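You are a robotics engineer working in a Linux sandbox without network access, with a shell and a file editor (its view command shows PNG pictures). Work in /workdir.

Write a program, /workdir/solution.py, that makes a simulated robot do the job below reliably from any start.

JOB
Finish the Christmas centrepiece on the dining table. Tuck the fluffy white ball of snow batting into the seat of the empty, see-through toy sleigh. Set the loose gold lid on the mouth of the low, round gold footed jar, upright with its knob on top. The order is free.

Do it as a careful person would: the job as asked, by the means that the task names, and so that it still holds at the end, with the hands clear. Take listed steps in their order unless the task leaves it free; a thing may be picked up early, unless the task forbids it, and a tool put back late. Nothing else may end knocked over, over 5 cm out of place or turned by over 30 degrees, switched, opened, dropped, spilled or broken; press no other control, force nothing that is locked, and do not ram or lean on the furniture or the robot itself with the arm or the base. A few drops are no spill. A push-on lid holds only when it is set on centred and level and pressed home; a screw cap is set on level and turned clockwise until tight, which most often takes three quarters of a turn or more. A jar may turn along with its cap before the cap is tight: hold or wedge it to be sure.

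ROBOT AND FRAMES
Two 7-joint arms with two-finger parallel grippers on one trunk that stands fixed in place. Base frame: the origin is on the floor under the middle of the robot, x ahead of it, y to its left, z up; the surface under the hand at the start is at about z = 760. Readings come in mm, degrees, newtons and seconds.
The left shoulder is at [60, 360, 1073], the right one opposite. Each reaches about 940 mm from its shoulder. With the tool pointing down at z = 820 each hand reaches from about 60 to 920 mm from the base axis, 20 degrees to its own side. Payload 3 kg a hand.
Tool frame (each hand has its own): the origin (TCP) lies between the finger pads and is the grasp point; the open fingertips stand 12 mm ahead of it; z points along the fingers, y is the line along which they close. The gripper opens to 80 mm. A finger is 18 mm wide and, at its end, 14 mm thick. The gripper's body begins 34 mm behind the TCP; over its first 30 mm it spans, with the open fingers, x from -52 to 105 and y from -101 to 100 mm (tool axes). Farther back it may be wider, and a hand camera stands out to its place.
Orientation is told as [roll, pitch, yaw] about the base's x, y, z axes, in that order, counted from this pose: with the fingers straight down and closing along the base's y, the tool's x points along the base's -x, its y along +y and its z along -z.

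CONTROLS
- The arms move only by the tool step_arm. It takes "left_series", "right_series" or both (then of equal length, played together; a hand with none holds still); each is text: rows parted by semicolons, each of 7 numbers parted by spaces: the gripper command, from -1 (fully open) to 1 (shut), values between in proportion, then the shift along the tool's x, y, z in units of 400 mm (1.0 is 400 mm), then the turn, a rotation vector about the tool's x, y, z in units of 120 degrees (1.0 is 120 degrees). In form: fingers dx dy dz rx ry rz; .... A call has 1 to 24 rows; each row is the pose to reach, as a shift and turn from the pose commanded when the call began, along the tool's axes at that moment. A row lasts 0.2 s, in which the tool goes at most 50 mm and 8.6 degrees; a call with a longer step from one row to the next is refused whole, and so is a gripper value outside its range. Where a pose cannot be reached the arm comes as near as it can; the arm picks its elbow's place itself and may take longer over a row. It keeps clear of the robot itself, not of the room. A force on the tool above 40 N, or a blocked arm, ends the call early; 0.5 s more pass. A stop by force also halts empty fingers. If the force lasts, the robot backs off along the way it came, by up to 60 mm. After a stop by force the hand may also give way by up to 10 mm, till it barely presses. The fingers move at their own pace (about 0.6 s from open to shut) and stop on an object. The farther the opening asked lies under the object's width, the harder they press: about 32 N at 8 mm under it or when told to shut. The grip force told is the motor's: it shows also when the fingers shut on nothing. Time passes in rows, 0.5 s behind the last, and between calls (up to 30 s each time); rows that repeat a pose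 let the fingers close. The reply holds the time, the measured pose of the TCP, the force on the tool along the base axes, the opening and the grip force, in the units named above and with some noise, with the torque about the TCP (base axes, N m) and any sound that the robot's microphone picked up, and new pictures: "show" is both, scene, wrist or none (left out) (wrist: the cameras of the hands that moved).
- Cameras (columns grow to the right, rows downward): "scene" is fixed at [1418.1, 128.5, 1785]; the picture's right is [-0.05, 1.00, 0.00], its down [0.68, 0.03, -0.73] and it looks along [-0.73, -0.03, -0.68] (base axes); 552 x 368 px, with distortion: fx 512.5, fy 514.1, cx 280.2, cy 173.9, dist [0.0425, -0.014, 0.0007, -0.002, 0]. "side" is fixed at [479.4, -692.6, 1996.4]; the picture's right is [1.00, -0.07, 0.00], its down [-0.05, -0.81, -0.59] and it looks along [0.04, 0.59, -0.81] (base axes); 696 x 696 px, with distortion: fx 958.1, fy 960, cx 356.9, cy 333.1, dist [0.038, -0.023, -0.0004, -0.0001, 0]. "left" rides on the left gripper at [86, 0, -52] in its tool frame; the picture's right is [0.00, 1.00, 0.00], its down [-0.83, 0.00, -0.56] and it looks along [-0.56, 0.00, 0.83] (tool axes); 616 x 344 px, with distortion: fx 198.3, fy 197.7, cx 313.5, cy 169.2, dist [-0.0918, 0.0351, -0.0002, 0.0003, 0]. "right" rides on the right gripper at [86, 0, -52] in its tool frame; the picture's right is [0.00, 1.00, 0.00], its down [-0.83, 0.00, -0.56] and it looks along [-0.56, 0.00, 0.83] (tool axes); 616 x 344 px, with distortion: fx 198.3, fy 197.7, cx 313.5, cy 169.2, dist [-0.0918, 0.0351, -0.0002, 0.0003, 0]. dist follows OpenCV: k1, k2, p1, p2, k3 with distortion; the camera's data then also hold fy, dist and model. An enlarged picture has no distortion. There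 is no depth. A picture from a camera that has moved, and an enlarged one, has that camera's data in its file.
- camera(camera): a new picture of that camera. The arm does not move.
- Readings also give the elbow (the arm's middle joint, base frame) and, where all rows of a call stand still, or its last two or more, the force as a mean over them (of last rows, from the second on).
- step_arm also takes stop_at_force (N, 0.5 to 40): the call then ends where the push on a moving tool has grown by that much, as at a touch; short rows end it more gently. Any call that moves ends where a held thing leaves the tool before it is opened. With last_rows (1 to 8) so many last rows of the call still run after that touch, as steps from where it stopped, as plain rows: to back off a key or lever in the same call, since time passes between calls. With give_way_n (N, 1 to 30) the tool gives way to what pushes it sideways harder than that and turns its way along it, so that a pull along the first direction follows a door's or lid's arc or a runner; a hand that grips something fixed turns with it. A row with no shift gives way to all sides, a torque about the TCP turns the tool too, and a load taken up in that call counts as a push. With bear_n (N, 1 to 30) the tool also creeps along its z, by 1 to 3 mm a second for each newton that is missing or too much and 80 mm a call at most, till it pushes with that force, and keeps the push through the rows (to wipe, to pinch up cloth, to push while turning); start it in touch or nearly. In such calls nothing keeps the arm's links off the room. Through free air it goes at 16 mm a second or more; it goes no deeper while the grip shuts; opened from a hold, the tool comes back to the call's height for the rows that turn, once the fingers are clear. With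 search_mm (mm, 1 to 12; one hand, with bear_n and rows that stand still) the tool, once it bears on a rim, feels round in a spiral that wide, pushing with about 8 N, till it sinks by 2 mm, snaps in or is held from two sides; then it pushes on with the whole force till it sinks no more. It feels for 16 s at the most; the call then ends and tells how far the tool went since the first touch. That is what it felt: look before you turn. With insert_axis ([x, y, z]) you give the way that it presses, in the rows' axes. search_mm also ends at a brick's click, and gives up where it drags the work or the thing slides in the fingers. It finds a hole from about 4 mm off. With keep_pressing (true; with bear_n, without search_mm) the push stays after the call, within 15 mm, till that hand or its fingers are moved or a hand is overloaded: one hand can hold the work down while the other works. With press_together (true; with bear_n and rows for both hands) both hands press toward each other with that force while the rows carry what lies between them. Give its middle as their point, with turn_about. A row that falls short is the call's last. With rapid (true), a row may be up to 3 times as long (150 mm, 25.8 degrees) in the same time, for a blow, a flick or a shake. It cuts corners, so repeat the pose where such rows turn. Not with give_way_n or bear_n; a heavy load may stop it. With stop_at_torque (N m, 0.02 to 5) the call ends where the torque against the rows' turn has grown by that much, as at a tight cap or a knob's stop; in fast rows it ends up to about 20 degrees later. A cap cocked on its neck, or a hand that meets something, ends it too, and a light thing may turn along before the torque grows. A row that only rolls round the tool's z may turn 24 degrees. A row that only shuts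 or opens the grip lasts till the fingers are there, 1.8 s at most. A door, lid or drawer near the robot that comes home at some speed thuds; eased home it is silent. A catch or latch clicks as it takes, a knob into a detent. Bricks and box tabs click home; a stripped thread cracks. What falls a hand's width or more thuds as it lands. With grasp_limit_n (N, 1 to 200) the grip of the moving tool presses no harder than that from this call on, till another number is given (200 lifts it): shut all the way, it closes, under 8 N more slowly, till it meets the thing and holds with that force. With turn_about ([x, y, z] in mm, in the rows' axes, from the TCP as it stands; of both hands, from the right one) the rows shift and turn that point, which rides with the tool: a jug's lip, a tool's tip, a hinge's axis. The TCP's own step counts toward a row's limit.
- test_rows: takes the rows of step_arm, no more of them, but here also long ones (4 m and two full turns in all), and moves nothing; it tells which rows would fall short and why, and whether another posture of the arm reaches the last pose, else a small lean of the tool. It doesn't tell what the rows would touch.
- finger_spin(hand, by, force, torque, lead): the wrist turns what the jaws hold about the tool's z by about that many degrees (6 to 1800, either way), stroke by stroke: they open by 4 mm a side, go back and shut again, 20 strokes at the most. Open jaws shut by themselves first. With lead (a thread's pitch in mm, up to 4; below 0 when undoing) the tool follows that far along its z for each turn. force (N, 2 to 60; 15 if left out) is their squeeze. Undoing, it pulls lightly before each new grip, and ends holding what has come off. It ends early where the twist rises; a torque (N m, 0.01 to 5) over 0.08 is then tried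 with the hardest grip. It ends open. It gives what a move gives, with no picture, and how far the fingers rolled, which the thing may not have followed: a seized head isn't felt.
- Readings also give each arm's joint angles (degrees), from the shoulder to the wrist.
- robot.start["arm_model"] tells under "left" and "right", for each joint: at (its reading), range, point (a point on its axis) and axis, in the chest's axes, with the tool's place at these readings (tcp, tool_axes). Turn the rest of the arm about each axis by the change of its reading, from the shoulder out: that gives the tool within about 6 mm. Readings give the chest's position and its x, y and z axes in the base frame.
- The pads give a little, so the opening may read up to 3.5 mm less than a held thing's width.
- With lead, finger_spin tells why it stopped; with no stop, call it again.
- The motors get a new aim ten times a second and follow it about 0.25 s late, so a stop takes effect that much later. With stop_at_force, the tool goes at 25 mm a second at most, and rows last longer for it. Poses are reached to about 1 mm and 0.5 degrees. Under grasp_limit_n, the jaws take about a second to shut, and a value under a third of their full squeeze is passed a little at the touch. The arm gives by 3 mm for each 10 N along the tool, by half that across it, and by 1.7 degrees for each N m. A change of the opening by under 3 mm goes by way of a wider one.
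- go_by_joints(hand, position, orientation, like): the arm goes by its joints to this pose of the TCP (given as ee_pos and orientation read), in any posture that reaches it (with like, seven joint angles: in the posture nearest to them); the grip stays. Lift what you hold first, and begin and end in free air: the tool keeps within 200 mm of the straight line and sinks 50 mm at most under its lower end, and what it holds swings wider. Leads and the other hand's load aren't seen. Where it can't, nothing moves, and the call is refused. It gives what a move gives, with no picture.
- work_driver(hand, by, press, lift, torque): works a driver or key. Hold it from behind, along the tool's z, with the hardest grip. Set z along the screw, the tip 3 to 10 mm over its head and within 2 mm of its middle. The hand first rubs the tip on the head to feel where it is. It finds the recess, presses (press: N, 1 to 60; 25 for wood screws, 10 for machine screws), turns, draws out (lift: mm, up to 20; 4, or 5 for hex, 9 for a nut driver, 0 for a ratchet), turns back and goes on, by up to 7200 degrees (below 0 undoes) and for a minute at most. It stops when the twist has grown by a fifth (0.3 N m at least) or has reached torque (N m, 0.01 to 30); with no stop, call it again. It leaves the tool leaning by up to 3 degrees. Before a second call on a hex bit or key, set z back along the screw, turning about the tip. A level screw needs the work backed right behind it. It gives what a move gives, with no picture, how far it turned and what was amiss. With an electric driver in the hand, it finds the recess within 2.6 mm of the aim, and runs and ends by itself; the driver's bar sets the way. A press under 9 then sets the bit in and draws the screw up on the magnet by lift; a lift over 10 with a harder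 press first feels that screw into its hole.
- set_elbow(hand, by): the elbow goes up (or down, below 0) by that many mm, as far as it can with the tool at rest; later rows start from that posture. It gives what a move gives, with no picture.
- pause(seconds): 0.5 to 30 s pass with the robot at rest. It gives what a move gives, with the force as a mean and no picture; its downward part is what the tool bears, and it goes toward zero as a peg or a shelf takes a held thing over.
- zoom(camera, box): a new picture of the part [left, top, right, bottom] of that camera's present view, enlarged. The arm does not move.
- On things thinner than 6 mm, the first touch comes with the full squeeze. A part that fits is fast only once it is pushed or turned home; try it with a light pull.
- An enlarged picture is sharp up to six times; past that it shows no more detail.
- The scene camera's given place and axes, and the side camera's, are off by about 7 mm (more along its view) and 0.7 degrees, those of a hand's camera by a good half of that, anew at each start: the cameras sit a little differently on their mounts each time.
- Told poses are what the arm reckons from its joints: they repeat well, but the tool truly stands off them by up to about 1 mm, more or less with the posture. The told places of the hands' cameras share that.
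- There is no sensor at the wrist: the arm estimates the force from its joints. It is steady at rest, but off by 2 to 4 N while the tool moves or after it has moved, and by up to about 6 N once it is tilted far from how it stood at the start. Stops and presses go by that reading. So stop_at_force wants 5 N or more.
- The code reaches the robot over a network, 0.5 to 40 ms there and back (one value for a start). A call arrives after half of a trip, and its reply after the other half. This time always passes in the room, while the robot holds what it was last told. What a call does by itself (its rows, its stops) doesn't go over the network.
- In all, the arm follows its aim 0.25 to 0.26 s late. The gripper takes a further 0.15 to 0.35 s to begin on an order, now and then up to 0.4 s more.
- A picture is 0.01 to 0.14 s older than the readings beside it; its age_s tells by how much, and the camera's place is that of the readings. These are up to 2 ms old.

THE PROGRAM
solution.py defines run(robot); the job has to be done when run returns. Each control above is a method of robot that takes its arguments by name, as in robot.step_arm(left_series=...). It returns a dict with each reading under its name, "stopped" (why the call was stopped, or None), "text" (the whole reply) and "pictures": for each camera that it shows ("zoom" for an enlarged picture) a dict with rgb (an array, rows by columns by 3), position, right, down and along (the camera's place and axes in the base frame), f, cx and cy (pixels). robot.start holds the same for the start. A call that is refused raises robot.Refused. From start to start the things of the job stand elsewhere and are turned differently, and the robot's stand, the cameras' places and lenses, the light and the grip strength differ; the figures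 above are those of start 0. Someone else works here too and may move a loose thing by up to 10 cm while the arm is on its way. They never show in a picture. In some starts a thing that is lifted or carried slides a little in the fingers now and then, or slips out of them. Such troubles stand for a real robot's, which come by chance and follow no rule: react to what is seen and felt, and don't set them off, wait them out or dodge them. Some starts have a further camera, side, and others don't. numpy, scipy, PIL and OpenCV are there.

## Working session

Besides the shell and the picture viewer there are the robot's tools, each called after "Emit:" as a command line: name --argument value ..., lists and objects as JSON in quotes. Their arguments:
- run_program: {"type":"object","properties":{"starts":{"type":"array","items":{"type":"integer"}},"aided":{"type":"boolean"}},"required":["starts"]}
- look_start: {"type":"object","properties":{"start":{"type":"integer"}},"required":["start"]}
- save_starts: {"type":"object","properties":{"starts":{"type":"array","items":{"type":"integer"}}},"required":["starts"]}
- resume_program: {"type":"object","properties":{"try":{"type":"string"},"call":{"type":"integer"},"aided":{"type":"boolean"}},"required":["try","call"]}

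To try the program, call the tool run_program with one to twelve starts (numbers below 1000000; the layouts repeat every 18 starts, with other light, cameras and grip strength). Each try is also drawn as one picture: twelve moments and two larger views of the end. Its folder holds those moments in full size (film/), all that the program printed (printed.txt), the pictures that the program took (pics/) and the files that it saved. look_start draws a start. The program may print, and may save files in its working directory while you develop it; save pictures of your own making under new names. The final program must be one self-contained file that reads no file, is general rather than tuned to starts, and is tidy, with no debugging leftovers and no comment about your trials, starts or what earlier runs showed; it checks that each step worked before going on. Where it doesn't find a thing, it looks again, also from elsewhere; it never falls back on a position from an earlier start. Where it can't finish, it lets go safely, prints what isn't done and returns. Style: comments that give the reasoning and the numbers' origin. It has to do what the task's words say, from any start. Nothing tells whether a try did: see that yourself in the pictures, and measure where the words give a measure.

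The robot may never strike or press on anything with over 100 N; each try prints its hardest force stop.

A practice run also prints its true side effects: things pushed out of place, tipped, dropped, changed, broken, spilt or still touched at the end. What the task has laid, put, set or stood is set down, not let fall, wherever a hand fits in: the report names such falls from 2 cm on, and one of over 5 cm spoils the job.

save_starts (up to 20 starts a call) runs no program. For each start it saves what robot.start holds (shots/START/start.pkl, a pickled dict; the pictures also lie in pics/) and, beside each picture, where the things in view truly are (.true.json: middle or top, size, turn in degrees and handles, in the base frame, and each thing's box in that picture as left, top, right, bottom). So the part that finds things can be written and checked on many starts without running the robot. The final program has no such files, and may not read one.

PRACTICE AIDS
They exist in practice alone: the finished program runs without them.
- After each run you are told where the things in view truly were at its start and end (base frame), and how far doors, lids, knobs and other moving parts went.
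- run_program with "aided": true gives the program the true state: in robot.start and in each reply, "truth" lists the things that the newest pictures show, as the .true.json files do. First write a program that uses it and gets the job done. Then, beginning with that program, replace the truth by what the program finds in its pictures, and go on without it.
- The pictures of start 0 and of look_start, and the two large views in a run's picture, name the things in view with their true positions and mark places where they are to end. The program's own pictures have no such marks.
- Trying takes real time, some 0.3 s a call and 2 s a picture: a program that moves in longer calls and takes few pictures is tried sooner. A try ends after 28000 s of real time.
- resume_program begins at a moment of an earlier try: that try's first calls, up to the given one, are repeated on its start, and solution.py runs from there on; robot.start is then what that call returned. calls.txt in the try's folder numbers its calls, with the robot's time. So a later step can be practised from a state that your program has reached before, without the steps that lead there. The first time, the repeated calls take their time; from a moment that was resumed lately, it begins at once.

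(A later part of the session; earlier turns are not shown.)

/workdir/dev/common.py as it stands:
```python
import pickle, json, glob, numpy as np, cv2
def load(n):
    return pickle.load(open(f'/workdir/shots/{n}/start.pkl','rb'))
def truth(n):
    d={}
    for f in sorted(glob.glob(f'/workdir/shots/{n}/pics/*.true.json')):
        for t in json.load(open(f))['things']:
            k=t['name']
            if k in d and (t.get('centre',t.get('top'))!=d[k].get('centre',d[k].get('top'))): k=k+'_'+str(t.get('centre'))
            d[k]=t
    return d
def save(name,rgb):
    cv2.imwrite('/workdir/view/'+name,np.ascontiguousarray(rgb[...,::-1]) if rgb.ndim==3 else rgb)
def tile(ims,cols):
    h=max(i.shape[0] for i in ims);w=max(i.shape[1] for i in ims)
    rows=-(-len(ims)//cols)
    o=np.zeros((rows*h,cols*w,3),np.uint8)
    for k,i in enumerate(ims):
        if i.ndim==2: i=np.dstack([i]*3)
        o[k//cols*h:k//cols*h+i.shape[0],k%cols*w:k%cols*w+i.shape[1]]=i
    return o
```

```bash
cd /workdir/dev; head -32 ../runs/004_start4/printed.txt | cut -c1-260; python3 -c "
from common import *
L=pickle.load(open('../runs/004_start4/log.pkl','rb'))
ims=[]
for i,l in enumerate(L[:19]):
    im=l[1]['rgb']
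    if im.shape[0]>400: im=cv2.resize(im,(400,400),interpolation=cv2.INTER_AREA)
    else: w=im.shape[1];im=im[:,w//2-200:w//2+200].copy()
    cv2.putText(im,str(i),(5,20),0,.7,(0,0,255),2);ims.append(im)
save('a.png',tile(ims,5))
"
```

```text
move right [ 431. -150.  900.] -> [430.8, -149.8, 900.5] [0.2, 0.0, 50.1] [0.9, -0.3, 1.2] 80.0 None
move right [ 431. -150.  800.] -> [431.3, -150.8, 799.4] [-0.2, -0.1, 50.1] [0.2, -0.7, 0.2] 80.0 None
     {'name': 'tuft of snow batting', 'centre': [431.0, -150.0, 789.0], 'corners': [[464.0, -137.0, 796.0], [417.0, -114.0, 791.0], [393.0, -162.0, 790.0], [445.0, -185.0, 790.0]], 'top_z': 817.0} 0.1
     {'name': 'toy sleigh', 'centre': [757.0, -49.0, 831.0], 'yaw': -115.0, 'tilt': 0, 'foot_top_z': [762.0, 900.0]} 0.1
move right [ 431. -150.  800.] -> [431.3, -150.0, 800.1] [0.1, 0.1, 49.7] [0.0, -1.7, 0.0] 62.1 None
     {'name': 'tuft of snow batting', 'centre': [431.0, -151.0, 790.0], 'corners': [[469.0, -148.0, 801.0], [420.0, -116.0, 791.0], [393.0, -162.0, 790.0], [442.0, -185.0, 775.0]], 'top_z': 817.0} 0.2
     {'name': 'toy sleigh', 'centre': [757.0, -49.0, 831.0], 'yaw': -115.0, 'tilt': 0, 'foot_top_z': [762.0, 900.0]} 0.2
move right [ 431. -150.  930.] -> [429.9, -150.1, 929.7] [-0.1, 0.1, 50.0] [-0.4, -1.5, -0.8] 30.4 None
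     {'name': 'tuft of snow batting', 'centre': [430.0, -150.0, 917.0], 'corners': [[463.0, -138.0, 901.0], [439.0, -117.0, 918.0], [393.0, -163.0, 917.0], [423.0, -183.0, 898.0]], 'top_z': 944.0} 2.3
     {'name': 'toy sleigh', 'centre': [757.0, -49.0, 831.0], 'yaw': -115.0, 'tilt': 0, 'foot_top_z': [762.0, 900.0]} 2.3
move right [758. -48. 950.] -> [758.2, -46.9, 950.9] [0.2, -0.1, 65.2] [0.0, -0.5, 0.2] 22.6 None
     {'name': 'tuft of snow batting', 'centre': [758.0, -47.0, 938.0], 'corners': [[787.0, -27.0, 923.0], [755.0, -14.0, 922.0], [727.0, -68.0, 938.0], [760.0, -80.0, 918.0]], 'top_z': 965.0} 4.9
     {'name': 'toy sleigh', 'centre': [757.0, -49.0, 831.0], 'yaw': -115.0, 'tilt': 0, 'foot_top_z': [762.0, 900.0]} 4.9
move right [758. -48. 870.] -> [758.9, -47.9, 869.8] [-0.3, -0.1, 64.7] [1.2, -0.7, -0.4] 22.6 None
move right [758. -48. 855.] -> [758.2, -48.1, 854.8] [0.2, 0.0, 65.2] [0.4, -1.0, 0.5] 22.6 None
move right [758. -48. 845.] -> [757.5, -48.2, 845.6] [-0.2, 0.0, 64.7] [1.1, -1.3, 0.5] 22.6 None
move right [758. -48. 840.] -> [758.0, -48.1, 840.3] [-0.2, 0.0, 65.2] [0.8, -1.9, 0.3] 22.6 None
move right [758. -48. 836.] -> [758.2, -47.9, 835.8] [0.3, 0.1, 65.2] [-0.1, -1.1, 1.3] 22.6 None
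     {'name': 'tuft of snow batting', 'centre': [758.0, -48.0, 824.0], 'corners': [[787.0, -28.0, 808.0], [755.0, -15.0, 808.0], [726.0, -69.0, 825.0], [760.0, -82.0, 805.0]], 'top_z': 851.0} 4.4
     {'name': 'toy sleigh', 'centre': [757.0, -49.0, 831.0], 'yaw': -115.0, 'tilt': 0, 'foot_top_z': [762.0, 900.0]} 4.4
move right [758. -48. 836.] -> [758.3, -47.7, 835.7] [-0.2, 0.0, 64.8] [-0.2, -0.6, 0.7] 54.0 None
     {'name': 'tuft of snow batting', 'centre': [759.0, -48.0, 824.0], 'corners': [[793.0, -36.0, 835.0], [739.0, -19.0, 812.0], [725.0, -69.0, 825.0], [778.0, -78.0, 810.0]], 'top_z': 852.0} 0.0
     {'name': 'toy sleigh', 'centre': [757.0, -49.0, 831.0], 'yaw': -115.0, 'tilt': 0, 'foot_top_z': [762.0, 900.0]} 0.0
move right [758. -48. 950.] -> [758.3, -48.2, 949.3] [0.1, 0.0, 65.1] [1.2, -1.1, -0.4] 54.0 None
     {'name': 'tuft of snow batting', 'centre': [759.0, -49.0, 938.0], 'corners': [[794.0, -36.0, 949.0], [739.0, -20.0, 926.0], [725.0, -70.0, 939.0], [778.0, -78.0, 924.0]], 'top_z': 966.0} 0.0
     {'name': 'toy sleigh', 'centre': [757.0, -49.0, 945.0], 'yaw': -115.0, 'tilt': 0, 'foot_top_z': [876.0, 1014.0]} 0.0
move right [ 450 -250 1050] -> [449.2, -249.9, 1049.2] [0.2, -0.3, -0.3] [0.4, -1.5, -1.2] 54.0 None
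move left [329. 110. 930.] -> [329.2, 110.6, 930.0] [0.1, -11.9, -19.9] [1.2, 2.8, 0.9] 80.0 None
move left [329. 110. 841.] -> [329.0, 109.8, 841.4] [0.0, -12.1, -20.2] [0.5, 2.2, 1.2] 80.0 None
     {'name': 'jar lid', 'centre': [351.0, 41.0, 813.0], 'yaw': -16.0, 'tilt': 0, 'foot_top_z': [760.0, 867.0]} 0.0
     {'name': 'footed jar', 'centre': [740.0, 152.0, 829.0], 'yaw': -90.0, 'tilt': 0, 'foot_top_z': [762.0, 895.0]} 0.0
move left [329. 110. 841.] -> [329.1, 109.4, 840.5] [-0.1, -12.1, -20.1] [0.4, 1.9, 1.2] 0.0 None
```

View /workdir/view/a.png

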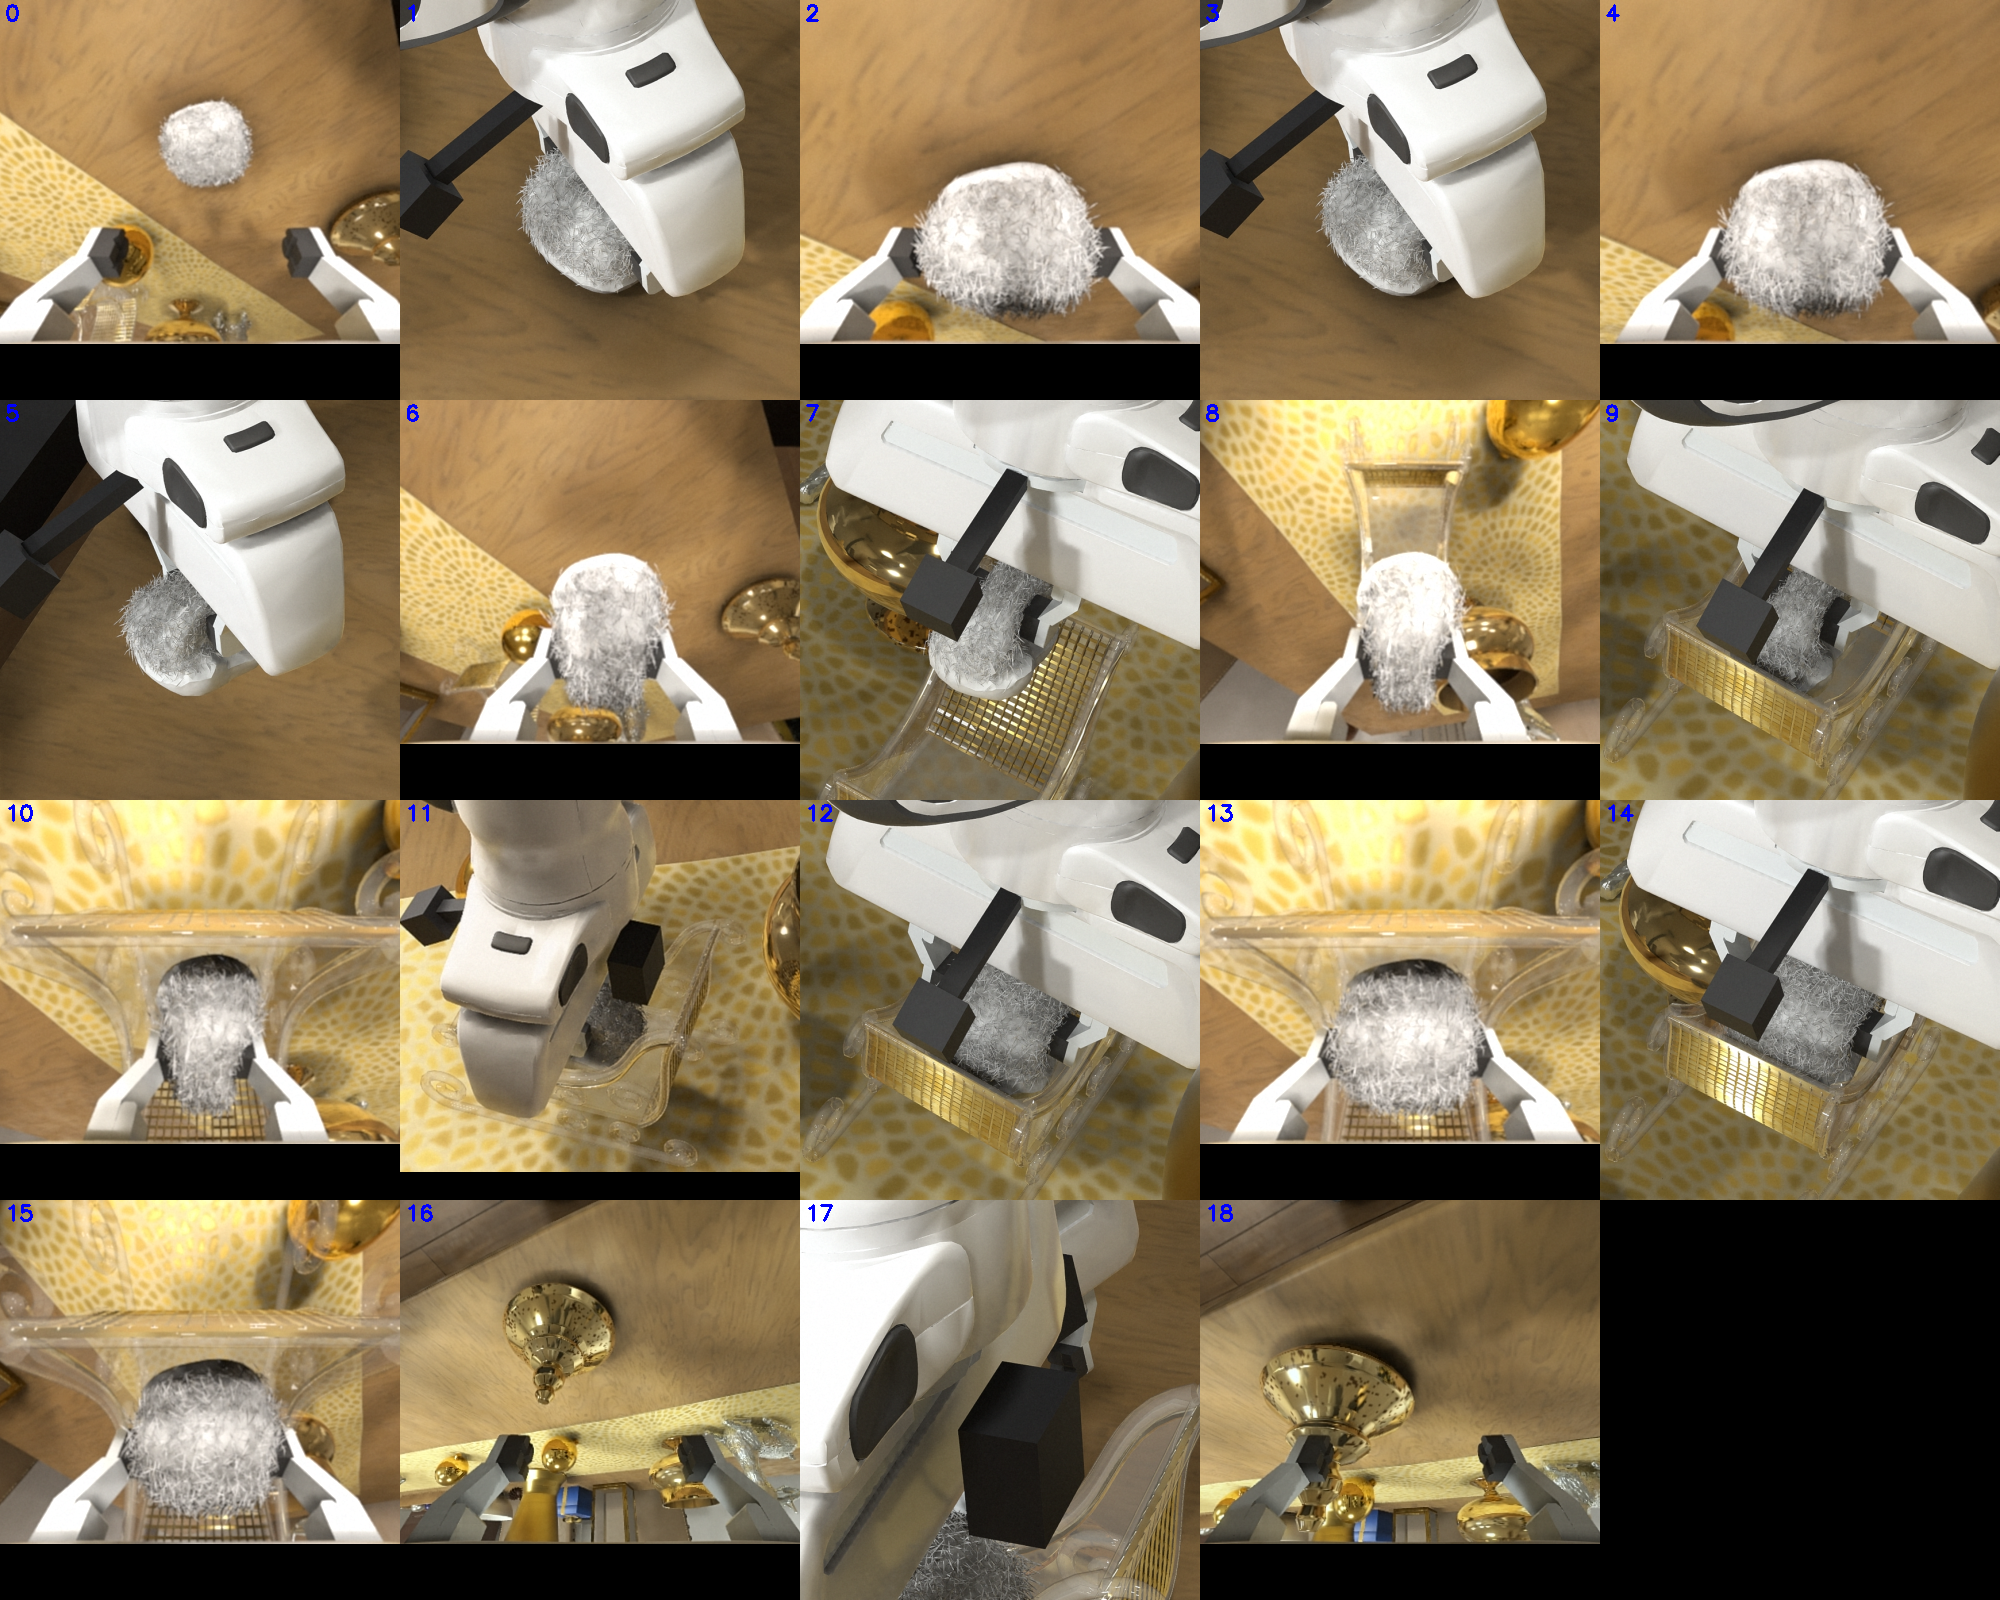

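```bash
cd /workdir; df -h . | tail -1; cat > solution.py <<'E'
import numpy as np, cv2, pickle
from scipy.spatial.transform import Rotation as Rot
R0=np.diag([-1.,1.,-1.])
def rpy(r,p,y): return Rot.from_euler('xyz',[r,p,y],degrees=True).as_matrix()@R0
def project(p,X):
    X=np.asarray(X,float)-p['position']
    z=X@p['along'];x=X@p['right']/z;y=X@p['down']/z
    d=p.get('dist')
    if d is not None:
        r2=x*x+y*y;k=1+d[0]*r2+d[1]*r2**2+d[4]*r2**3
        x,y=x*k+2*d[2]*x*y+d[3]*(r2+2*x*x),y*k+d[2]*(r2+2*y*y)+2*d[3]*x*y
    return np.stack([p['f']*x+p['cx'],p.get('fy',p['f'])*y+p['cy']],-1)
class Bot:
    def __init__(s,robot):
        s.r=robot;s.last=robot.start;s.open={'left':80,'right':80};s.log=[];s.T={};s.note(robot.start)
        for c,p in robot.start['pictures'].items(): s.keep('start',c,p)
    def note(s,r):
        for t in r.get('truth') or []: s.T[t['name']]=t
    def keep(s,tag,c,p):
        s.log.append(dict(p,tag=tag,camera=c,truth=dict(s.T),state={k:v for k,v in s.last.items() if k not in('pictures','truth','text','arm_model')}))
    def pose(s,h): return np.array(s.last[h+'_ee_pos']),rpy(*s.last[h+'_orientation'])
    def move(s,h,P=None,R=None,step=45,opening=None,hold=1,**kw):
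        if opening is not None: s.open[h]=opening
        while True:
            p,Rc=s.pose(h)
            if R is None: R=Rc
            if P is None: P=p
            d=Rc.T@(np.array(P)-p);w=Rot.from_matrix(Rc.T@R).as_rotvec(degrees=True)
            n=int(max(1,np.ceil(1.5*np.linalg.norm(d)/step),np.ceil(1.5*np.linalg.norm(w)/8)))
            t=np.minimum(np.arange(1,n+hold+1)/n,1)[:24];t=t*t*(3-2*t)
            rows=';'.join(' '.join(f'{v:.5f}' for v in [1-s.open[h]/40,*(d*k/400),*(w*k/120)]) for k in t)
            s.last=s.r.step_arm(**{h+'_series':rows},**kw)
            if n<=24 or s.last['stopped']: break
        L=s.last
        extra={k:v for k,v in L.items() if not k.startswith(('left','right','chest','clock','text','truth','pictures','stopped'))}
        print(L['clock'],h,np.round(P),'->',L[h+'_ee_pos'],L[h+'_orientation'],L[h+'_wrist_force'],L[h+'_opening'],L[h+'_finger_force'],L['stopped'],extra or '')
        return s.last
    def cam(s,tag,c):
        r=s.r.camera(camera=c);s.note(r);s.keep(tag,c,r['pictures'][c])
    def zbox(s,tag,c,box):
        r=s.r.zoom(camera=c,box=box);s.note(r);s.keep(tag,c,r['pictures']['zoom'])
    def zoom(s,tag,c,X,rad):
        p=s.r.start['pictures'][c]
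        if c in s.open:
            P,R=s.pose(c);p=dict(p,position=P+R@[86,0,-52],right=R@[0,1,0],down=R@[-.8275,0,-.5616],along=R@[-.5616,0,.8275])
        u=project(p,X);w=rad*p['f']/((np.array(X)-p['position'])@p['along'])
        H,W=p['rgb'].shape[:2]
        try: s.zbox(tag,c,[int(max(0,u[0]-w)),int(max(0,u[1]-w)),int(min(W,u[0]+w)),int(min(H,u[1]+w))])
        except s.r.Refused as e: print('refused',e)
    def view(s,h,X,dist,yaw,tilt,off=8):
        R=rpy(0,34-off-tilt,yaw)
        d=Rot.from_euler('z',yaw,degrees=True).apply([np.sin(np.radians(tilt)),0,-np.cos(np.radians(tilt))])
        s.move(h,np.array(X)-dist*d-R@np.array([86,0,-52.]),R,hold=2)
    def at(s,n): return np.array(s.T[n].get('centre',s.T[n].get('top')))
    def say(s,*N):
        for n in N: print('      ',{k:v for k,v in s.T.get(n,{}).items() if k not in('box','size','corners')})
def run(robot):
    b=Bot(robot)
    try: job(b)
    finally: pickle.dump(b.log,open('log.pkl','wb'))
def job(b):
    LID,JAR,SEAT,TUFT='jar lid','footed jar','left sleigh seat','tuft of snow batting'
    for h,m in (('left',1),('right',-1)):
        for k,(x,y,z,p,yw) in enumerate(((560,200,1100,0,35),(590,200,1100,8,0),(560,230,1100,-5,-50),(430,250,1100,25,-15))):
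            b.move(h,[x,m*y,z],rpy(0,p,m*yw),hold=2)
            if k<3: b.zbox('survey',h,[150,60,466,236])
            if k in(1,3): b.cam('survey',h)
    b.zoom('survey','scene',[730,0,800],190)
    b.cam('survey','scene')
    def bearing(h,X): return np.degrees(np.arctan2(X[1]-(360 if h=='left' else -360),X[0]-60))
    jar=b.at(JAR);mouth=jar+[0,0,66]
    b.view('left',mouth,250,bearing('left',jar),32);b.zoom('jar','left',mouth-[0,0,15],95)
    h='left';R=rpy(0,-12,bearing(h,jar))
    b.move(h,[*b.at(LID)[:2],1030],R)
    for z in (950,890,839):
        while True:
            lid=b.at(LID)
            b.move(h,[*lid[:2],z],R,step=25,hold=2)
            b.cam('lid%d'%z,h)
            if z==950: b.zoom('lid%d'%z,'scene',lid,130)
            if np.abs(b.at(LID)-lid).max()<2: break
            print('LID MOVED',lid,b.at(LID));b.move(h,[*lid[:2],950],R)
        if z==890: b.zoom('lid%d'%z,h,lid,85)
    b.move(h,opening=0,hold=2);b.cam('lidgrip',h);b.say(LID)
    b.move(h,[*lid[:2],855],R,step=8);b.cam('lidlift',h);b.say(LID)
    b.move(h,[*lid[:2],1030],R,step=25)
    b.move(h,[*jar[:2],1030],R,step=35)
    b.view('right',mouth,380,bearing('right',jar),58)
    for z in (1030,990):
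        b.move(h,[*b.at(JAR)[:2],z],R,step=15,hold=2)
        b.cam('hover%d'%z,h);b.zoom('hover%d'%z,'right',mouth+[0,0,20],125);b.zoom('hover%d'%z,'scene',mouth+[0,0,20],125);b.say(LID,JAR)
    b.move(h,[*b.at(JAR)[:2],958],R,step=3,stop_at_force=6)
    b.cam('seated',h);b.say(LID,JAR)
    b.move(h,opening=60,hold=2)
    b.move(h,[*b.at(JAR)[:2],1060],R,step=25,hold=2)
    b.cam('liddone',h);b.zoom('liddone','right',mouth,125);b.zoom('liddone','scene',mouth,125);b.say(LID,JAR)
    b.move(h,[450,300,1100],rpy(0,0,0),opening=80)
    h='right';seat=b.at(SEAT);mid=seat+[0,0,35]
    b.view(h,mid,310,bearing(h,seat)-10,35);b.zoom('sleigh',h,mid,115)
    b.view(h,mid,290,65,40);b.zoom('sleigh',h,mid,115);b.zoom('sleigh','scene',mid,115)
    R=rpy(0,0,50)
    b.move(h,[*b.at(TUFT)[:2],1000],R)
    for z in (920,850):
        while True:
            tf=b.at(TUFT)
            b.move(h,[*tf[:2],z],rpy(0,26 if z==920 else 0,50),step=25,hold=2)
            b.cam('tuft%d'%z,h)
            if np.abs(b.at(TUFT)-tf).max()<3: break
            print('TUFT MOVED',tf,b.at(TUFT))
    b.move(h,[*tf[:2],805],R,step=10)
    b.move(h,opening=26,hold=3)
    b.move(h,[*tf[:2],825],R,step=10);b.cam('tuftlift',h);b.say(TUFT)
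    b.move(h,[*tf[:2],965],R,step=25)
    R=rpy(0,0,65)
    b.move(h,[*seat[:2],965],R,step=35,hold=2);b.cam('over965',h);b.zoom('over965','scene',mid,130);b.say(TUFT,SEAT)
    seat=b.at(SEAT)
    b.move(h,[*seat[:2],905],R,step=15,hold=2);b.cam('over905',h)
    b.move(h,[*seat[:2],840],R,step=8,stop_at_force=6);b.cam('in',h);b.say(TUFT,SEAT)
    b.move(h,opening=44,hold=1)
    b.move(h,[*seat[:2],847],R,step=5)
    b.move(h,opening=80,hold=2);b.cam('open',h);b.say(TUFT,SEAT)
    if b.last[h+'_opening']<75:
        b.move(h,opening=44,hold=1);b.move(h,[*seat[:2],855],R,step=5);b.move(h,opening=80,hold=2)
    b.move(h,[*seat[:2],965],R,step=20,hold=2);b.cam('tuftdone',h)
    b.view(h,mid,310,bearing(h,seat)-10,40);b.zoom('tuftdone',h,mid,115);b.zoom('tuftdone','scene',mid,115);b.say(TUFT,SEAT)
E
cp solution.py dev/collect.py
```

```text
/dev/vda        252G  1.6G   80G   2% /
```

Emit:
run_program --starts '[0,6,17]' --aided true

```text
start 0: the program ran to its end; ended at 102 s after 85 calls; force stops 0; side effects: none; picture: runs/005_start0/film.png
truly, at the start (base frame, mm): tuft of snow batting middle [431.0, -150.0, 789.0]; left sleigh seat top [758.0, -48.0, 795.0], turned -115.0 degrees; jar lid middle [302.0, 151.0, 813.0], turned -87.0 degrees; footed jar middle [740.0, 152.0, 829.0], turned -90.0 degrees; deer figurine middle [727.0, 311.0, 846.0], turned -127.0 degrees; domed urn lid middle [876.0, -320.0, 1281.0], turned -90.0 degrees; hammered ball ornament middle [616.0, -97.0, 798.0], turned -120.0 degrees; tall brass urn middle [875.0, -320.0, 993.0], turned -90.0 degrees; toy sleigh middle [757.0, -49.0, 831.0], turned -115.0 degrees
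truly, at the end (base frame, mm): tuft of snow batting middle [759.0, -49.0, 824.0]; left sleigh seat top [758.0, -48.0, 795.0], turned -115.0 degrees; jar lid middle [739.0, 153.0, 935.0], turned -85.0 degrees; footed jar middle [740.0, 152.0, 829.0], turned -90.0 degrees; hammered ball ornament middle [616.0, -97.0, 798.0], turned -120.0 degrees; toy sleigh middle [757.0, -49.0, 831.0], turned -115.0 degrees; tall brass urn middle [875.0, -320.0, 993.0], turned -90.0 degrees; table runner middle [746.0, -313.0, 761.0], its own corners [[573.0, 605.0, 761.0], [572.0, -1227.0, 761.0], [917.0, -1229.0, 761.0], [918.0, 602.0, 761.0]], 100% lying open; domed urn lid middle [876.0, -320.0, 1281.0], turned -90.0 degrees; deer figurine middle [727.0, 311.0, 846.0], turned -127.0 degrees; lantern door middle [1061.0, -142.0, 879.0], turned to 0.0 degrees (shut 0.0, open 120.0)
truly, parts that move: lantern door turns from 0 (shut) to 120 (open) degrees: 0 at the start, 0 to 0 on the way, 0 at the end
] [-0.9, -0.8, 1.4] 80.0 0.0 None 
66.3 right [ 720. -130. 1023.] -> [720.7, -129.6, 1022.5] [0.0, -13.7, 65.1] [-0.5, 0.9, 0.4] 80.0 0.1 None 
69.1 right [ 431. -150. 1000.] -> [430.9, -150.2, 1001.2] [0.1, -0.3, 49.9] [-0.2, -0.2, 2.3] 80.0 0.1 None 
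71.0 right [ 431. -150.  920.] -> [430.2, -150.3, 919.7] [-0.2, 26.2, 49.8] [0.8, -0.8, 0.5] 80.0 0.0 None 
72.9 right [ 431. -150.  850.] -> [431.1, -149.3, 849.9] [0.1, 0.3, 50.0] [-1.1, -0.9, 2.1] 80.0 0.0 None 
75.1 right [ 431. -150.  805.] -> [431.0, -150.2, 804.9] [0.0, -0.4, 50.1] [-0.7, 0.5, 1.5] 80.0 0.0 None 
78.6 right [ 431. -150.  805.] -> [431.0, -150.2, 805.6] [0.0, -0.4, 50.1] [-0.8, 0.3, 2.0] 26.7 3.0 None 
79.9 right [ 431. -150.  825.] -> [431.1, -150.1, 824.0] [0.1, 0.3, 50.1] [-0.2, -0.3, 1.8] 26.7 2.5 None 
       {'name': 'tuft of snow batting', 'centre': [432.0, -150.0, 806.0], 'top_z': 833.0}
82.4 right [ 431. -150.  965.] -> [430.2, -150.3, 965.3] [0.1, -0.1, 50.2] [0.0, -0.2, 0.4] 26.7 2.9 None 
86.4 right [758. -48. 965.] -> [758.4, -49.0, 965.6] [0.0, -0.1, 64.8] [-0.3, -0.7, 2.0] 26.7 3.3 None 
       {'name': 'tuft of snow batting', 'centre': [759.0, -48.0, 947.0], 'top_z': 974.0}
       {'name': 'left sleigh seat', 'top': [758.0, -48.0, 795.0], 'yaw': -115.0}
88.7 right [758. -48. 905.] -> [758.5, -48.3, 904.9] [0.0, -0.1, 64.8] [-0.6, -0.2, 1.2] 26.7 2.6 None 
92.6 right [758. -48. 840.] -> [758.3, -47.8, 840.2] [0.1, -0.1, 65.3] [0.3, -0.2, 2.3] 26.7 3.5 None 
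       {'name': 'tuft of snow batting', 'centre': [759.0, -47.0, 823.0], 'top_z': 850.0}
       {'name': 'left sleigh seat', 'top': [758.0, -48.0, 795.0], 'yaw': -115.0}
93.9 right [758. -48. 840.] -> [757.4, -48.2, 840.6] [-0.1, 0.2, 65.3] [0.3, -0.4, 1.7] 43.9 1.1 None 
95.0 right [758. -48. 847.] -> [758.7, -47.7, 846.8] [0.1, -0.1, 65.0] [-0.6, -0.1, 1.8] 43.9 1.2 None 
96.5 right [759. -48. 847.] -> [758.8, -47.8, 846.8] [0.1, -0.1, 65.0] [-0.7, -0.3, 1.9] 80.0 0.0 None 
       {'name': 'tuft of snow batting', 'centre': [759.0, -49.0, 824.0], 'top_z': 851.0}
       {'name': 'left sleigh seat', 'top': [758.0, -48.0, 795.0], 'yaw': -115.0}
99.3 right [758. -48. 965.] -> [757.9, -47.9, 964.6] [0.1, -0.1, 64.9] [-0.7, 0.0, 0.7] 80.0 0.0 None 
102.2 right [ 658.  -73. 1038.] -> [657.0, -72.6, 1037.9] [-0.3, -14.0, 14.0] [0.0, 0.4, 0.4] 80.0 0.2 None 
       {'name': 'tuft of snow batting', 'centre': [759.0, -49.0, 824.0], 'top_z': 851.0}
       {'name': 'left sleigh seat', 'top': [758.0, -48.0, 795.0], 'yaw': -115.0}

start 6: the program ran to its end; ended at 108 s after 85 calls; force stops 0; side effects: none; picture: runs/005_start6/film.png
truly, at the start (base frame, mm): tuft of snow batting middle [481.0, -250.0, 789.0]; left sleigh seat top [808.0, -148.0, 795.0], turned -115.0 degrees; jar lid middle [461.0, -73.0, 813.0], turned -39.0 degrees; footed jar middle [790.0, 52.0, 829.0], turned -90.0 degrees; hammered ball ornament middle [666.0, -197.0, 798.0], turned -120.0 degrees; deer figurine middle [777.0, 211.0, 846.0], turned -127.0 degrees
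truly, at the end (base frame, mm): tuft of snow batting middle [807.0, -153.0, 824.0]; left sleigh seat top [808.0, -148.0, 795.0], turned -115.0 degrees; jar lid middle [789.0, 52.0, 935.0], turned -36.0 degrees; footed jar middle [790.0, 52.0, 829.0], turned -90.0 degrees; hammered ball ornament middle [666.0, -197.0, 798.0], turned -120.0 degrees; toy sleigh middle [807.0, -149.0, 831.0], turned -115.0 degrees; tall brass urn middle [925.0, -420.0, 993.0], turned -90.0 degrees; table runner middle [796.0, -413.0, 761.0], its own corners [[623.0, 505.0, 761.0], [622.0, -1327.0, 761.0], [967.0, -1329.0, 761.0], [967.0, 502.0, 761.0]], 100% lying open; domed urn lid middle [926.0, -420.0, 1281.0], turned -90.0 degrees; lantern door middle [1111.0, -242.0, 879.0], turned to 0.0 degrees (shut 0.0, open 120.0); deer figurine middle [777.0, 211.0, 846.0], turned -127.0 degrees
truly, parts that move: lantern door turns from 0 (shut) to 120 (open) degrees: 0 at the start, 0 to 0 on the way, 0 at the end
 None 
65.4 right [ 770. -230. 1023.] -> [770.3, -229.6, 1022.5] [-0.1, -14.0, 64.9] [-0.9, 0.9, -0.1] 80.0 0.1 None 
68.2 right [ 481. -250. 1000.] -> [480.5, -249.9, 999.3] [0.1, 0.0, 49.8] [1.0, 1.3, 3.4] 80.0 0.1 None 
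70.1 right [ 481. -250.  920.] -> [481.5, -250.3, 920.9] [-0.4, 25.8, 49.9] [-0.3, 0.3, 2.5] 80.0 0.0 None 
72.0 right [ 481. -250.  850.] -> [480.2, -249.7, 849.5] [0.3, 0.4, 50.0] [1.0, -1.1, 1.7] 80.0 0.1 None 
74.1 right [ 481. -250.  805.] -> [481.6, -249.7, 805.2] [0.1, -0.1, 50.1] [2.0, -0.5, 1.7] 80.0 0.1 None 
76.9 right [ 482. -250.  805.] -> [481.7, -249.5, 805.2] [0.1, -0.1, 50.1] [1.7, 0.1, 2.0] 23.6 3.5 None 
78.8 right [ 481. -250.  825.] -> [480.4, -250.5, 824.5] [0.1, -0.1, 50.0] [1.1, 1.2, 0.9] 23.6 3.9 None 
       {'name': 'tuft of snow batting', 'centre': [481.0, -251.0, 806.0], 'top_z': 833.0}
81.8 right [ 481. -250.  965.] -> [480.5, -249.7, 965.6] [-0.1, 0.1, 50.1] [-1.0, 0.7, 0.1] 24.5 3.0 None 
86.6 right [ 808. -148.  965.] -> [808.5, -148.2, 965.9] [-0.2, 0.1, 64.9] [0.4, 0.2, 1.3] 30.0 2.5 None 
       {'name': 'tuft of snow batting', 'centre': [810.0, -149.0, 946.0], 'top_z': 972.0}
       {'name': 'left sleigh seat', 'top': [808.0, -148.0, 795.0], 'yaw': -115.0}
89.5 right [ 808. -148.  905.] -> [808.2, -147.9, 905.5] [0.2, -0.2, 64.9] [0.9, 0.5, 1.3] 26.0 0.1 None 
93.8 right [ 808. -148.  840.] -> [807.9, -147.2, 839.6] [-0.1, 0.2, 65.4] [-0.8, 0.9, 2.4] 24.0 3.5 None 
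       {'name': 'tuft of snow batting', 'centre': [809.0, -148.0, 822.0], 'top_z': 848.0}
       {'name': 'left sleigh seat', 'top': [808.0, -148.0, 795.0], 'yaw': -115.0}
99.5 right [ 808. -147.  840.] -> [807.8, -147.1, 839.9] [-0.1, 0.2, 65.4] [-0.5, 0.5, 1.5] 44.3 1.8 None 
100.8 right [ 808. -148.  847.] -> [808.1, -149.0, 846.6] [-0.4, -0.2, 64.9] [0.5, 1.0, 0.3] 44.3 1.6 None 
102.4 right [ 808. -149.  847.] -> [808.2, -148.9, 846.6] [-0.3, -0.2, 64.9] [0.6, 0.7, 0.7] 80.0 0.1 None 
       {'name': 'tuft of snow batting', 'centre': [807.0, -153.0, 824.0], 'top_z': 852.0}
       {'name': 'left sleigh seat', 'top': [808.0, -148.0, 795.0], 'yaw': -115.0}
105.1 right [ 808. -148.  965.] -> [807.9, -148.2, 965.0] [0.3, -0.1, 64.9] [0.4, 1.6, 0.9] 80.0 0.1 None 
108.4 right [ 705. -158. 1038.] -> [705.7, -158.4, 1037.9] [-0.1, -13.8, 6.1] [-0.4, 1.3, 1.4] 80.0 0.1 None 
       {'name': 'tuft of snow batting', 'centre': [807.0, -153.0, 824.0], 'top_z': 851.0}
       {'name': 'left sleigh seat', 'top': [808.0, -148.0, 795.0], 'yaw': -115.0}

start 17: the program ran to its end; ended at 99 s after 85 calls; force stops 0; side effects: none; picture: runs/005_start17/film.png
truly, at the start (base frame, mm): tuft of snow batting middle [381.0, -200.0, 789.0]; left sleigh seat top [708.0, -98.0, 795.0], turned -115.0 degrees; jar lid middle [382.0, 97.0, 813.0], turned 170.0 degrees; footed jar middle [690.0, 102.0, 829.0], turned -90.0 degrees; domed urn lid middle [826.0, -370.0, 1281.0], turned -90.0 degrees; tall brass urn middle [825.0, -370.0, 993.0], turned -90.0 degrees; toy sleigh middle [707.0, -99.0, 831.0], turned -115.0 degrees; hammered ball ornament middle [566.0, -147.0, 798.0], turned -120.0 degrees; table runner middle [696.0, -363.0, 761.0], its own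 corners [[523.0, 555.0, 761.0], [522.0, -1277.0, 761.0], [867.0, -1279.0, 761.0], [868.0, 552.0, 761.0]], 100% lying open; deer figurine middle [677.0, 261.0, 846.0], turned -127.0 degrees
truly, at the end (base frame, mm): tuft of snow batting middle [708.0, -99.0, 824.0]; left sleigh seat top [708.0, -98.0, 795.0], turned -115.0 degrees; jar lid middle [688.0, 103.0, 935.0], turned 169.0 degrees; footed jar middle [690.0, 102.0, 829.0], turned -90.0 degrees; hammered ball ornament middle [566.0, -147.0, 798.0], turned -120.0 degrees; toy sleigh middle [707.0, -99.0, 831.0], turned -115.0 degrees; tall brass urn middle [825.0, -370.0, 993.0], turned -90.0 degrees; table runner middle [696.0, -363.0, 761.0], its own corners [[523.0, 555.0, 761.0], [522.0, -1277.0, 761.0], [867.0, -1279.0, 761.0], [868.0, 552.0, 761.0]], 100% lying open; deer figurine middle [677.0, 261.0, 846.0], turned -127.0 degrees; domed urn lid middle [826.0, -370.0, 1281.0], turned -90.0 degrees; lantern door middle [1011.0, -192.0, 879.0], turned to 0.0 degrees (shut 0.0, open 120.0)
truly, parts that move: lantern door turns from 0 (shut) to 120 (open) degrees: 0 at the start, 0 to 0 on the way, 0 at the end
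.9, 1022.7] [0.1, -13.8, 65.0] [1.0, 0.1, -1.0] 79.9 0.1 None 
66.7 right [ 381. -200. 1000.] -> [381.3, -200.9, 999.3] [0.0, -0.1, 50.0] [2.4, -0.2, 0.5] 79.9 0.1 None 
68.6 right [ 381. -200.  920.] -> [381.5, -200.0, 919.8] [0.0, 25.8, 50.1] [0.3, -0.6, 1.3] 79.9 0.0 None 
70.5 right [ 381. -200.  850.] -> [380.4, -199.4, 849.9] [0.0, 0.0, 50.0] [1.9, 0.1, 1.0] 79.9 0.0 None 
72.6 right [ 381. -200.  805.] -> [380.9, -200.1, 804.9] [0.0, 0.1, 50.1] [1.5, 0.6, 0.9] 79.9 0.0 None 
74.8 right [ 381. -200.  805.] -> [380.8, -199.8, 805.4] [0.0, 0.0, 50.1] [1.5, 0.7, 0.7] 25.9 4.1 stopped in row 2 (right hand): the held thing left the tool; the commanded pose is now the measured one 
76.6 right [ 381. -200.  825.] -> [381.1, -199.7, 825.0] [0.0, 0.0, 50.0] [0.5, 0.7, -0.8] 26.6 3.3 None 
       {'name': 'tuft of snow batting', 'centre': [382.0, -199.0, 807.0], 'top_z': 834.0}
79.1 right [ 381. -200.  965.] -> [380.8, -200.6, 965.4] [0.0, 0.0, 50.0] [0.9, 1.0, 0.3] 26.6 3.1 None 
83.0 right [708. -98. 965.] -> [708.2, -98.1, 964.0] [0.1, -0.1, 64.8] [1.5, 0.1, 0.7] 26.6 2.9 None 
       {'name': 'tuft of snow batting', 'centre': [709.0, -97.0, 946.0], 'top_z': 973.0}
       {'name': 'left sleigh seat', 'top': [708.0, -98.0, 795.0], 'yaw': -115.0}
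85.2 right [708. -98. 905.] -> [708.3, -98.3, 905.5] [0.1, 0.0, 65.2] [1.1, 0.3, 0.8] 26.6 2.8 None 
89.0 right [708. -98. 840.] -> [708.1, -98.2, 839.5] [-0.2, 0.1, 64.8] [1.4, 0.6, 1.7] 26.6 3.4 None 
       {'name': 'tuft of snow batting', 'centre': [709.0, -97.0, 823.0], 'top_z': 850.0}
       {'name': 'left sleigh seat', 'top': [708.0, -98.0, 795.0], 'yaw': -115.0}
90.4 right [708. -98. 840.] -> [708.1, -98.1, 839.6] [-0.2, 0.1, 64.8] [1.3, 0.5, 1.2] 44.0 1.0 None 
91.7 right [708. -98. 847.] -> [707.8, -98.2, 847.2] [-0.2, 0.1, 64.8] [1.7, 0.0, 0.1] 44.0 1.1 None 
93.2 right [708. -98. 847.] -> [707.8, -98.2, 847.2] [-0.2, 0.1, 65.3] [1.3, 0.3, -0.2] 79.9 0.1 None 
       {'name': 'tuft of snow batting', 'centre': [708.0, -99.0, 824.0], 'top_z': 851.0}
       {'name': 'left sleigh seat', 'top': [708.0, -98.0, 795.0], 'yaw': -115.0}
95.9 right [708. -98. 965.] -> [708.1, -97.9, 964.8] [0.2, -0.1, 64.9] [0.8, -0.5, -0.8] 79.9 0.0 None 
99.1 right [ 607. -119. 1038.] -> [607.1, -119.7, 1037.9] [-0.2, -14.2, 12.3] [-0.1, -0.3, -0.2] 79.9 0.0 None 
       {'name': 'tuft of snow batting', 'centre': [708.0, -99.0, 824.0], 'top_z': 851.0}
       {'name': 'left sleigh seat', 'top': [708.0, -98.0, 795.0], 'yaw': -115.0}
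```

```bash
cd /workdir/dev; sed -n 1,40p ../runs/005_start6/printed.txt | cut -c1-230; python3 -c "
from common import *
L=pickle.load(open('../runs/005_start6/log.pkl','rb'))
ims=[]
for i,l in enumerate(L):
    if l['camera']=='side': continue
    im=cv2.resize(l['rgb'],(392,220),interpolation=cv2.INTER_AREA)
    cv2.putText(im,str(i)+l['tag']+' '+l['camera'],(5,20),0,.6,(0,0,255),2);ims.append(im)
save('a.png',tile(ims[3:38],5))
"
```

```text
2.4 left [ 560  200 1100] -> [559.7, 200.5, 1100.1] [0.0, 0.2, 35.1] [2.7, -1.5, -1.3] 80.0 0.0 None 
4.7 left [ 590  200 1100] -> [590.2, 199.8, 1100.0] [0.1, 7.6, 0.0] [2.0, -0.4, 0.2] 80.0 0.1 None 
7.6 left [ 560  230 1100] -> [560.0, 230.1, 1100.5] [-0.1, -4.8, -50.1] [2.5, -0.2, -1.4] 80.0 0.1 None 
10.4 left [ 430  250 1100] -> [429.9, 250.0, 1099.5] [0.0, 25.0, -15.1] [2.2, -1.0, -0.3] 80.0 0.1 None 
12.7 right [ 560 -200 1100] -> [560.0, -200.4, 1100.0] [-0.2, 0.0, -35.1] [-1.4, 0.8, 0.7] 80.0 0.0 None 
15.0 right [ 590 -200 1100] -> [590.0, -199.6, 1099.6] [0.1, 7.9, 0.1] [0.3, 0.1, 1.3] 80.0 0.1 None 
17.9 right [ 560 -230 1100] -> [560.4, -230.0, 1100.1] [0.3, -4.9, 49.9] [0.2, 0.0, 1.1] 80.0 0.1 None 
20.7 right [ 430 -250 1100] -> [429.8, -250.1, 1099.5] [0.0, 24.8, 15.1] [1.7, -0.3, 0.7] 80.0 0.1 None 
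24.2 left [ 752.   68. 1064.] -> [751.7, 68.5, 1064.4] [0.1, -6.0, -22.7] [2.1, -0.5, -0.6] 80.0 0.2 None 
27.1 left [ 461.  -73. 1030.] -> [460.6, -72.7, 1030.6] [-0.1, -11.9, -23.0] [2.9, -0.8, -1.6] 80.0 0.1 None 
29.1 left [461. -73. 950.] -> [461.1, -72.6, 949.4] [-0.1, -11.8, -23.0] [2.8, 0.8, 0.7] 80.0 0.1 None 
30.8 left [461. -73. 890.] -> [461.9, -73.1, 890.2] [0.1, -12.4, -23.0] [0.8, -0.4, -1.8] 80.0 0.0 None 
32.5 left [461. -73. 839.] -> [460.4, -73.8, 839.2] [0.0, -11.9, -22.6] [2.0, 0.0, 0.0] 80.0 0.1 None 
34.2 left [460. -74. 839.] -> [460.6, -73.6, 839.2] [-0.1, -11.9, -22.6] [1.9, 0.5, -0.4] 29.1 38.0 None 
       {'name': 'jar lid', 'centre': [461.0, -74.0, 813.0], 'yaw': -39.0, 'tilt': 0, 'foot_top_z': [760.0, 867.0]}
35.6 left [461. -73. 855.] -> [460.8, -72.6, 854.5] [0.0, -11.9, -22.6] [2.5, 0.2, -3.9] 29.1 37.8 None 
       {'name': 'jar lid', 'centre': [461.0, -73.0, 829.0], 'yaw': -39.0, 'tilt': 0, 'foot_top_z': [775.0, 882.0]}
38.5 left [ 461.  -73. 1030.] -> [460.9, -73.0, 1030.4] [0.0, -12.0, -23.1] [2.8, 0.3, -3.5] 29.1 38.2 None 
42.4 left [ 790.   52. 1030.] -> [790.1, 51.6, 1031.2] [0.0, -12.0, -23.1] [0.6, -0.9, -2.1] 29.1 38.1 None 
45.5 right [ 597.  -57. 1098.] -> [596.9, -57.2, 1097.9] [-0.2, -32.1, 29.5] [-1.2, -0.7, 0.1] 80.0 0.0 None 
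46.6 left [ 790.   52. 1030.] -> [790.3, 51.5, 1029.4] [0.0, -11.9, -22.6] [-0.5, 0.3, -3.2] 29.1 38.2 None 
       {'name': 'jar lid', 'centre': [789.0, 51.0, 1003.0], 'yaw': -36.0, 'tilt': 3, 'foot_top_z': [946.0, 1061.0]}
       {'name': 'footed jar', 'centre': [790.0, 52.0, 829.0], 'yaw': -90.0, 'tilt': 0, 'foot_top_z': [762.0, 895.0]}
48.4 left [790.  52. 990.] -> [790.3, 52.4, 989.9] [0.0, -12.0, -23.1] [1.1, -0.4, -0.7] 29.1 38.0 None 
       {'name': 'jar lid', 'centre': [789.0, 52.0, 964.0], 'yaw': -36.0, 'tilt': 3, 'foot_top_z': [906.0, 1021.0]}
       {'name': 'footed jar', 'centre': [790.0, 52.0, 829.0], 'yaw': -90.0, 'tilt': 0, 'foot_top_z': [762.0, 895.0]}
52.2 left [790.  52. 958.] -> [789.8, 52.1, 961.5] [0.0, -12.3, -22.6] [4.6, -1.3, 0.0] 29.1 38.4 stopped in row 16 (left hand): the force on the tool changed by as much as was asked; the commanded pose now lies on the row's line,
       {'name': 'jar lid', 'centre': [788.0, 52.0, 936.0], 'yaw': -36.0, 'tilt': 1, 'foot_top_z': [881.0, 990.0]}
       {'name': 'footed jar', 'centre': [790.0, 52.0, 829.0], 'yaw': -90.0, 'tilt': 1, 'foot_top_z': [761.0, 896.0]}
53.9 left [790.  52. 962.] -> [788.9, 52.1, 961.0] [-0.1, -12.3, -22.6] [2.2, -0.2, -0.5] 60.2 0.0 None 
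56.0 left [ 790.   52. 1060.] -> [790.1, 51.8, 1060.1] [0.2, -12.0, -23.2] [1.1, 0.2, -1.5] 60.2 0.1 None 
       {'name': 'jar lid', 'centre': [789.0, 52.0, 935.0], 'yaw': -36.0, 'tilt': 0, 'foot_top_z': [882.0, 989.0]}
       {'name': 'footed jar', 'centre': [790.0, 52.0, 829.0], 'yaw': -90.0, 'tilt': 0, 'foot_top_z': [762.0, 895.0]}
59.8 left [ 450  300 1100] -> [449.5, 299.5, 1100.2] [0.0, 0.1, 0.0] [2.5, -1.4, -0.3] 80.0 0.1 None 
62.1 right [ 724. -157. 1046.] -> [723.4, -157.5, 1046.4] [0.0, -8.9, 5.9] [-0.3, 0.2, -0.1] 80.0 0.0 None 
65.4 right [ 770. -230. 1023.] -> [770.3, -229.6, 1022.5] [-0.1, -14.0, 64.9] [-0.9, 0.9, -0.1] 80.0 0.1 None 
68.2 right [ 481. -250. 1000.] -> [480.5, -249.9, 999.3] [0.1, 0.0, 49.8] [1.0, 1.3, 3.4] 80.0 0.1 None 
70.1 right [ 481. -250.  920.] -> [481.5, -250.3, 920.9] [-0.4, 25.8, 49.9] [-0.3, 0.3, 2.5] 80.0 0.0 None 
72.0 right [ 481. -250.  850.] -> [480.2, -249.7, 849.5] [0.3, 0.4, 50.0] [1.0, -1.1, 1.7] 80.0 0.1 None 
74.1 right [ 481. -250.  805.] -> [481.6, -249.7, 805.2] [0.1, -0.1, 50.1] [2.0, -0.5, 1.7] 80.0 0.1 None 
```

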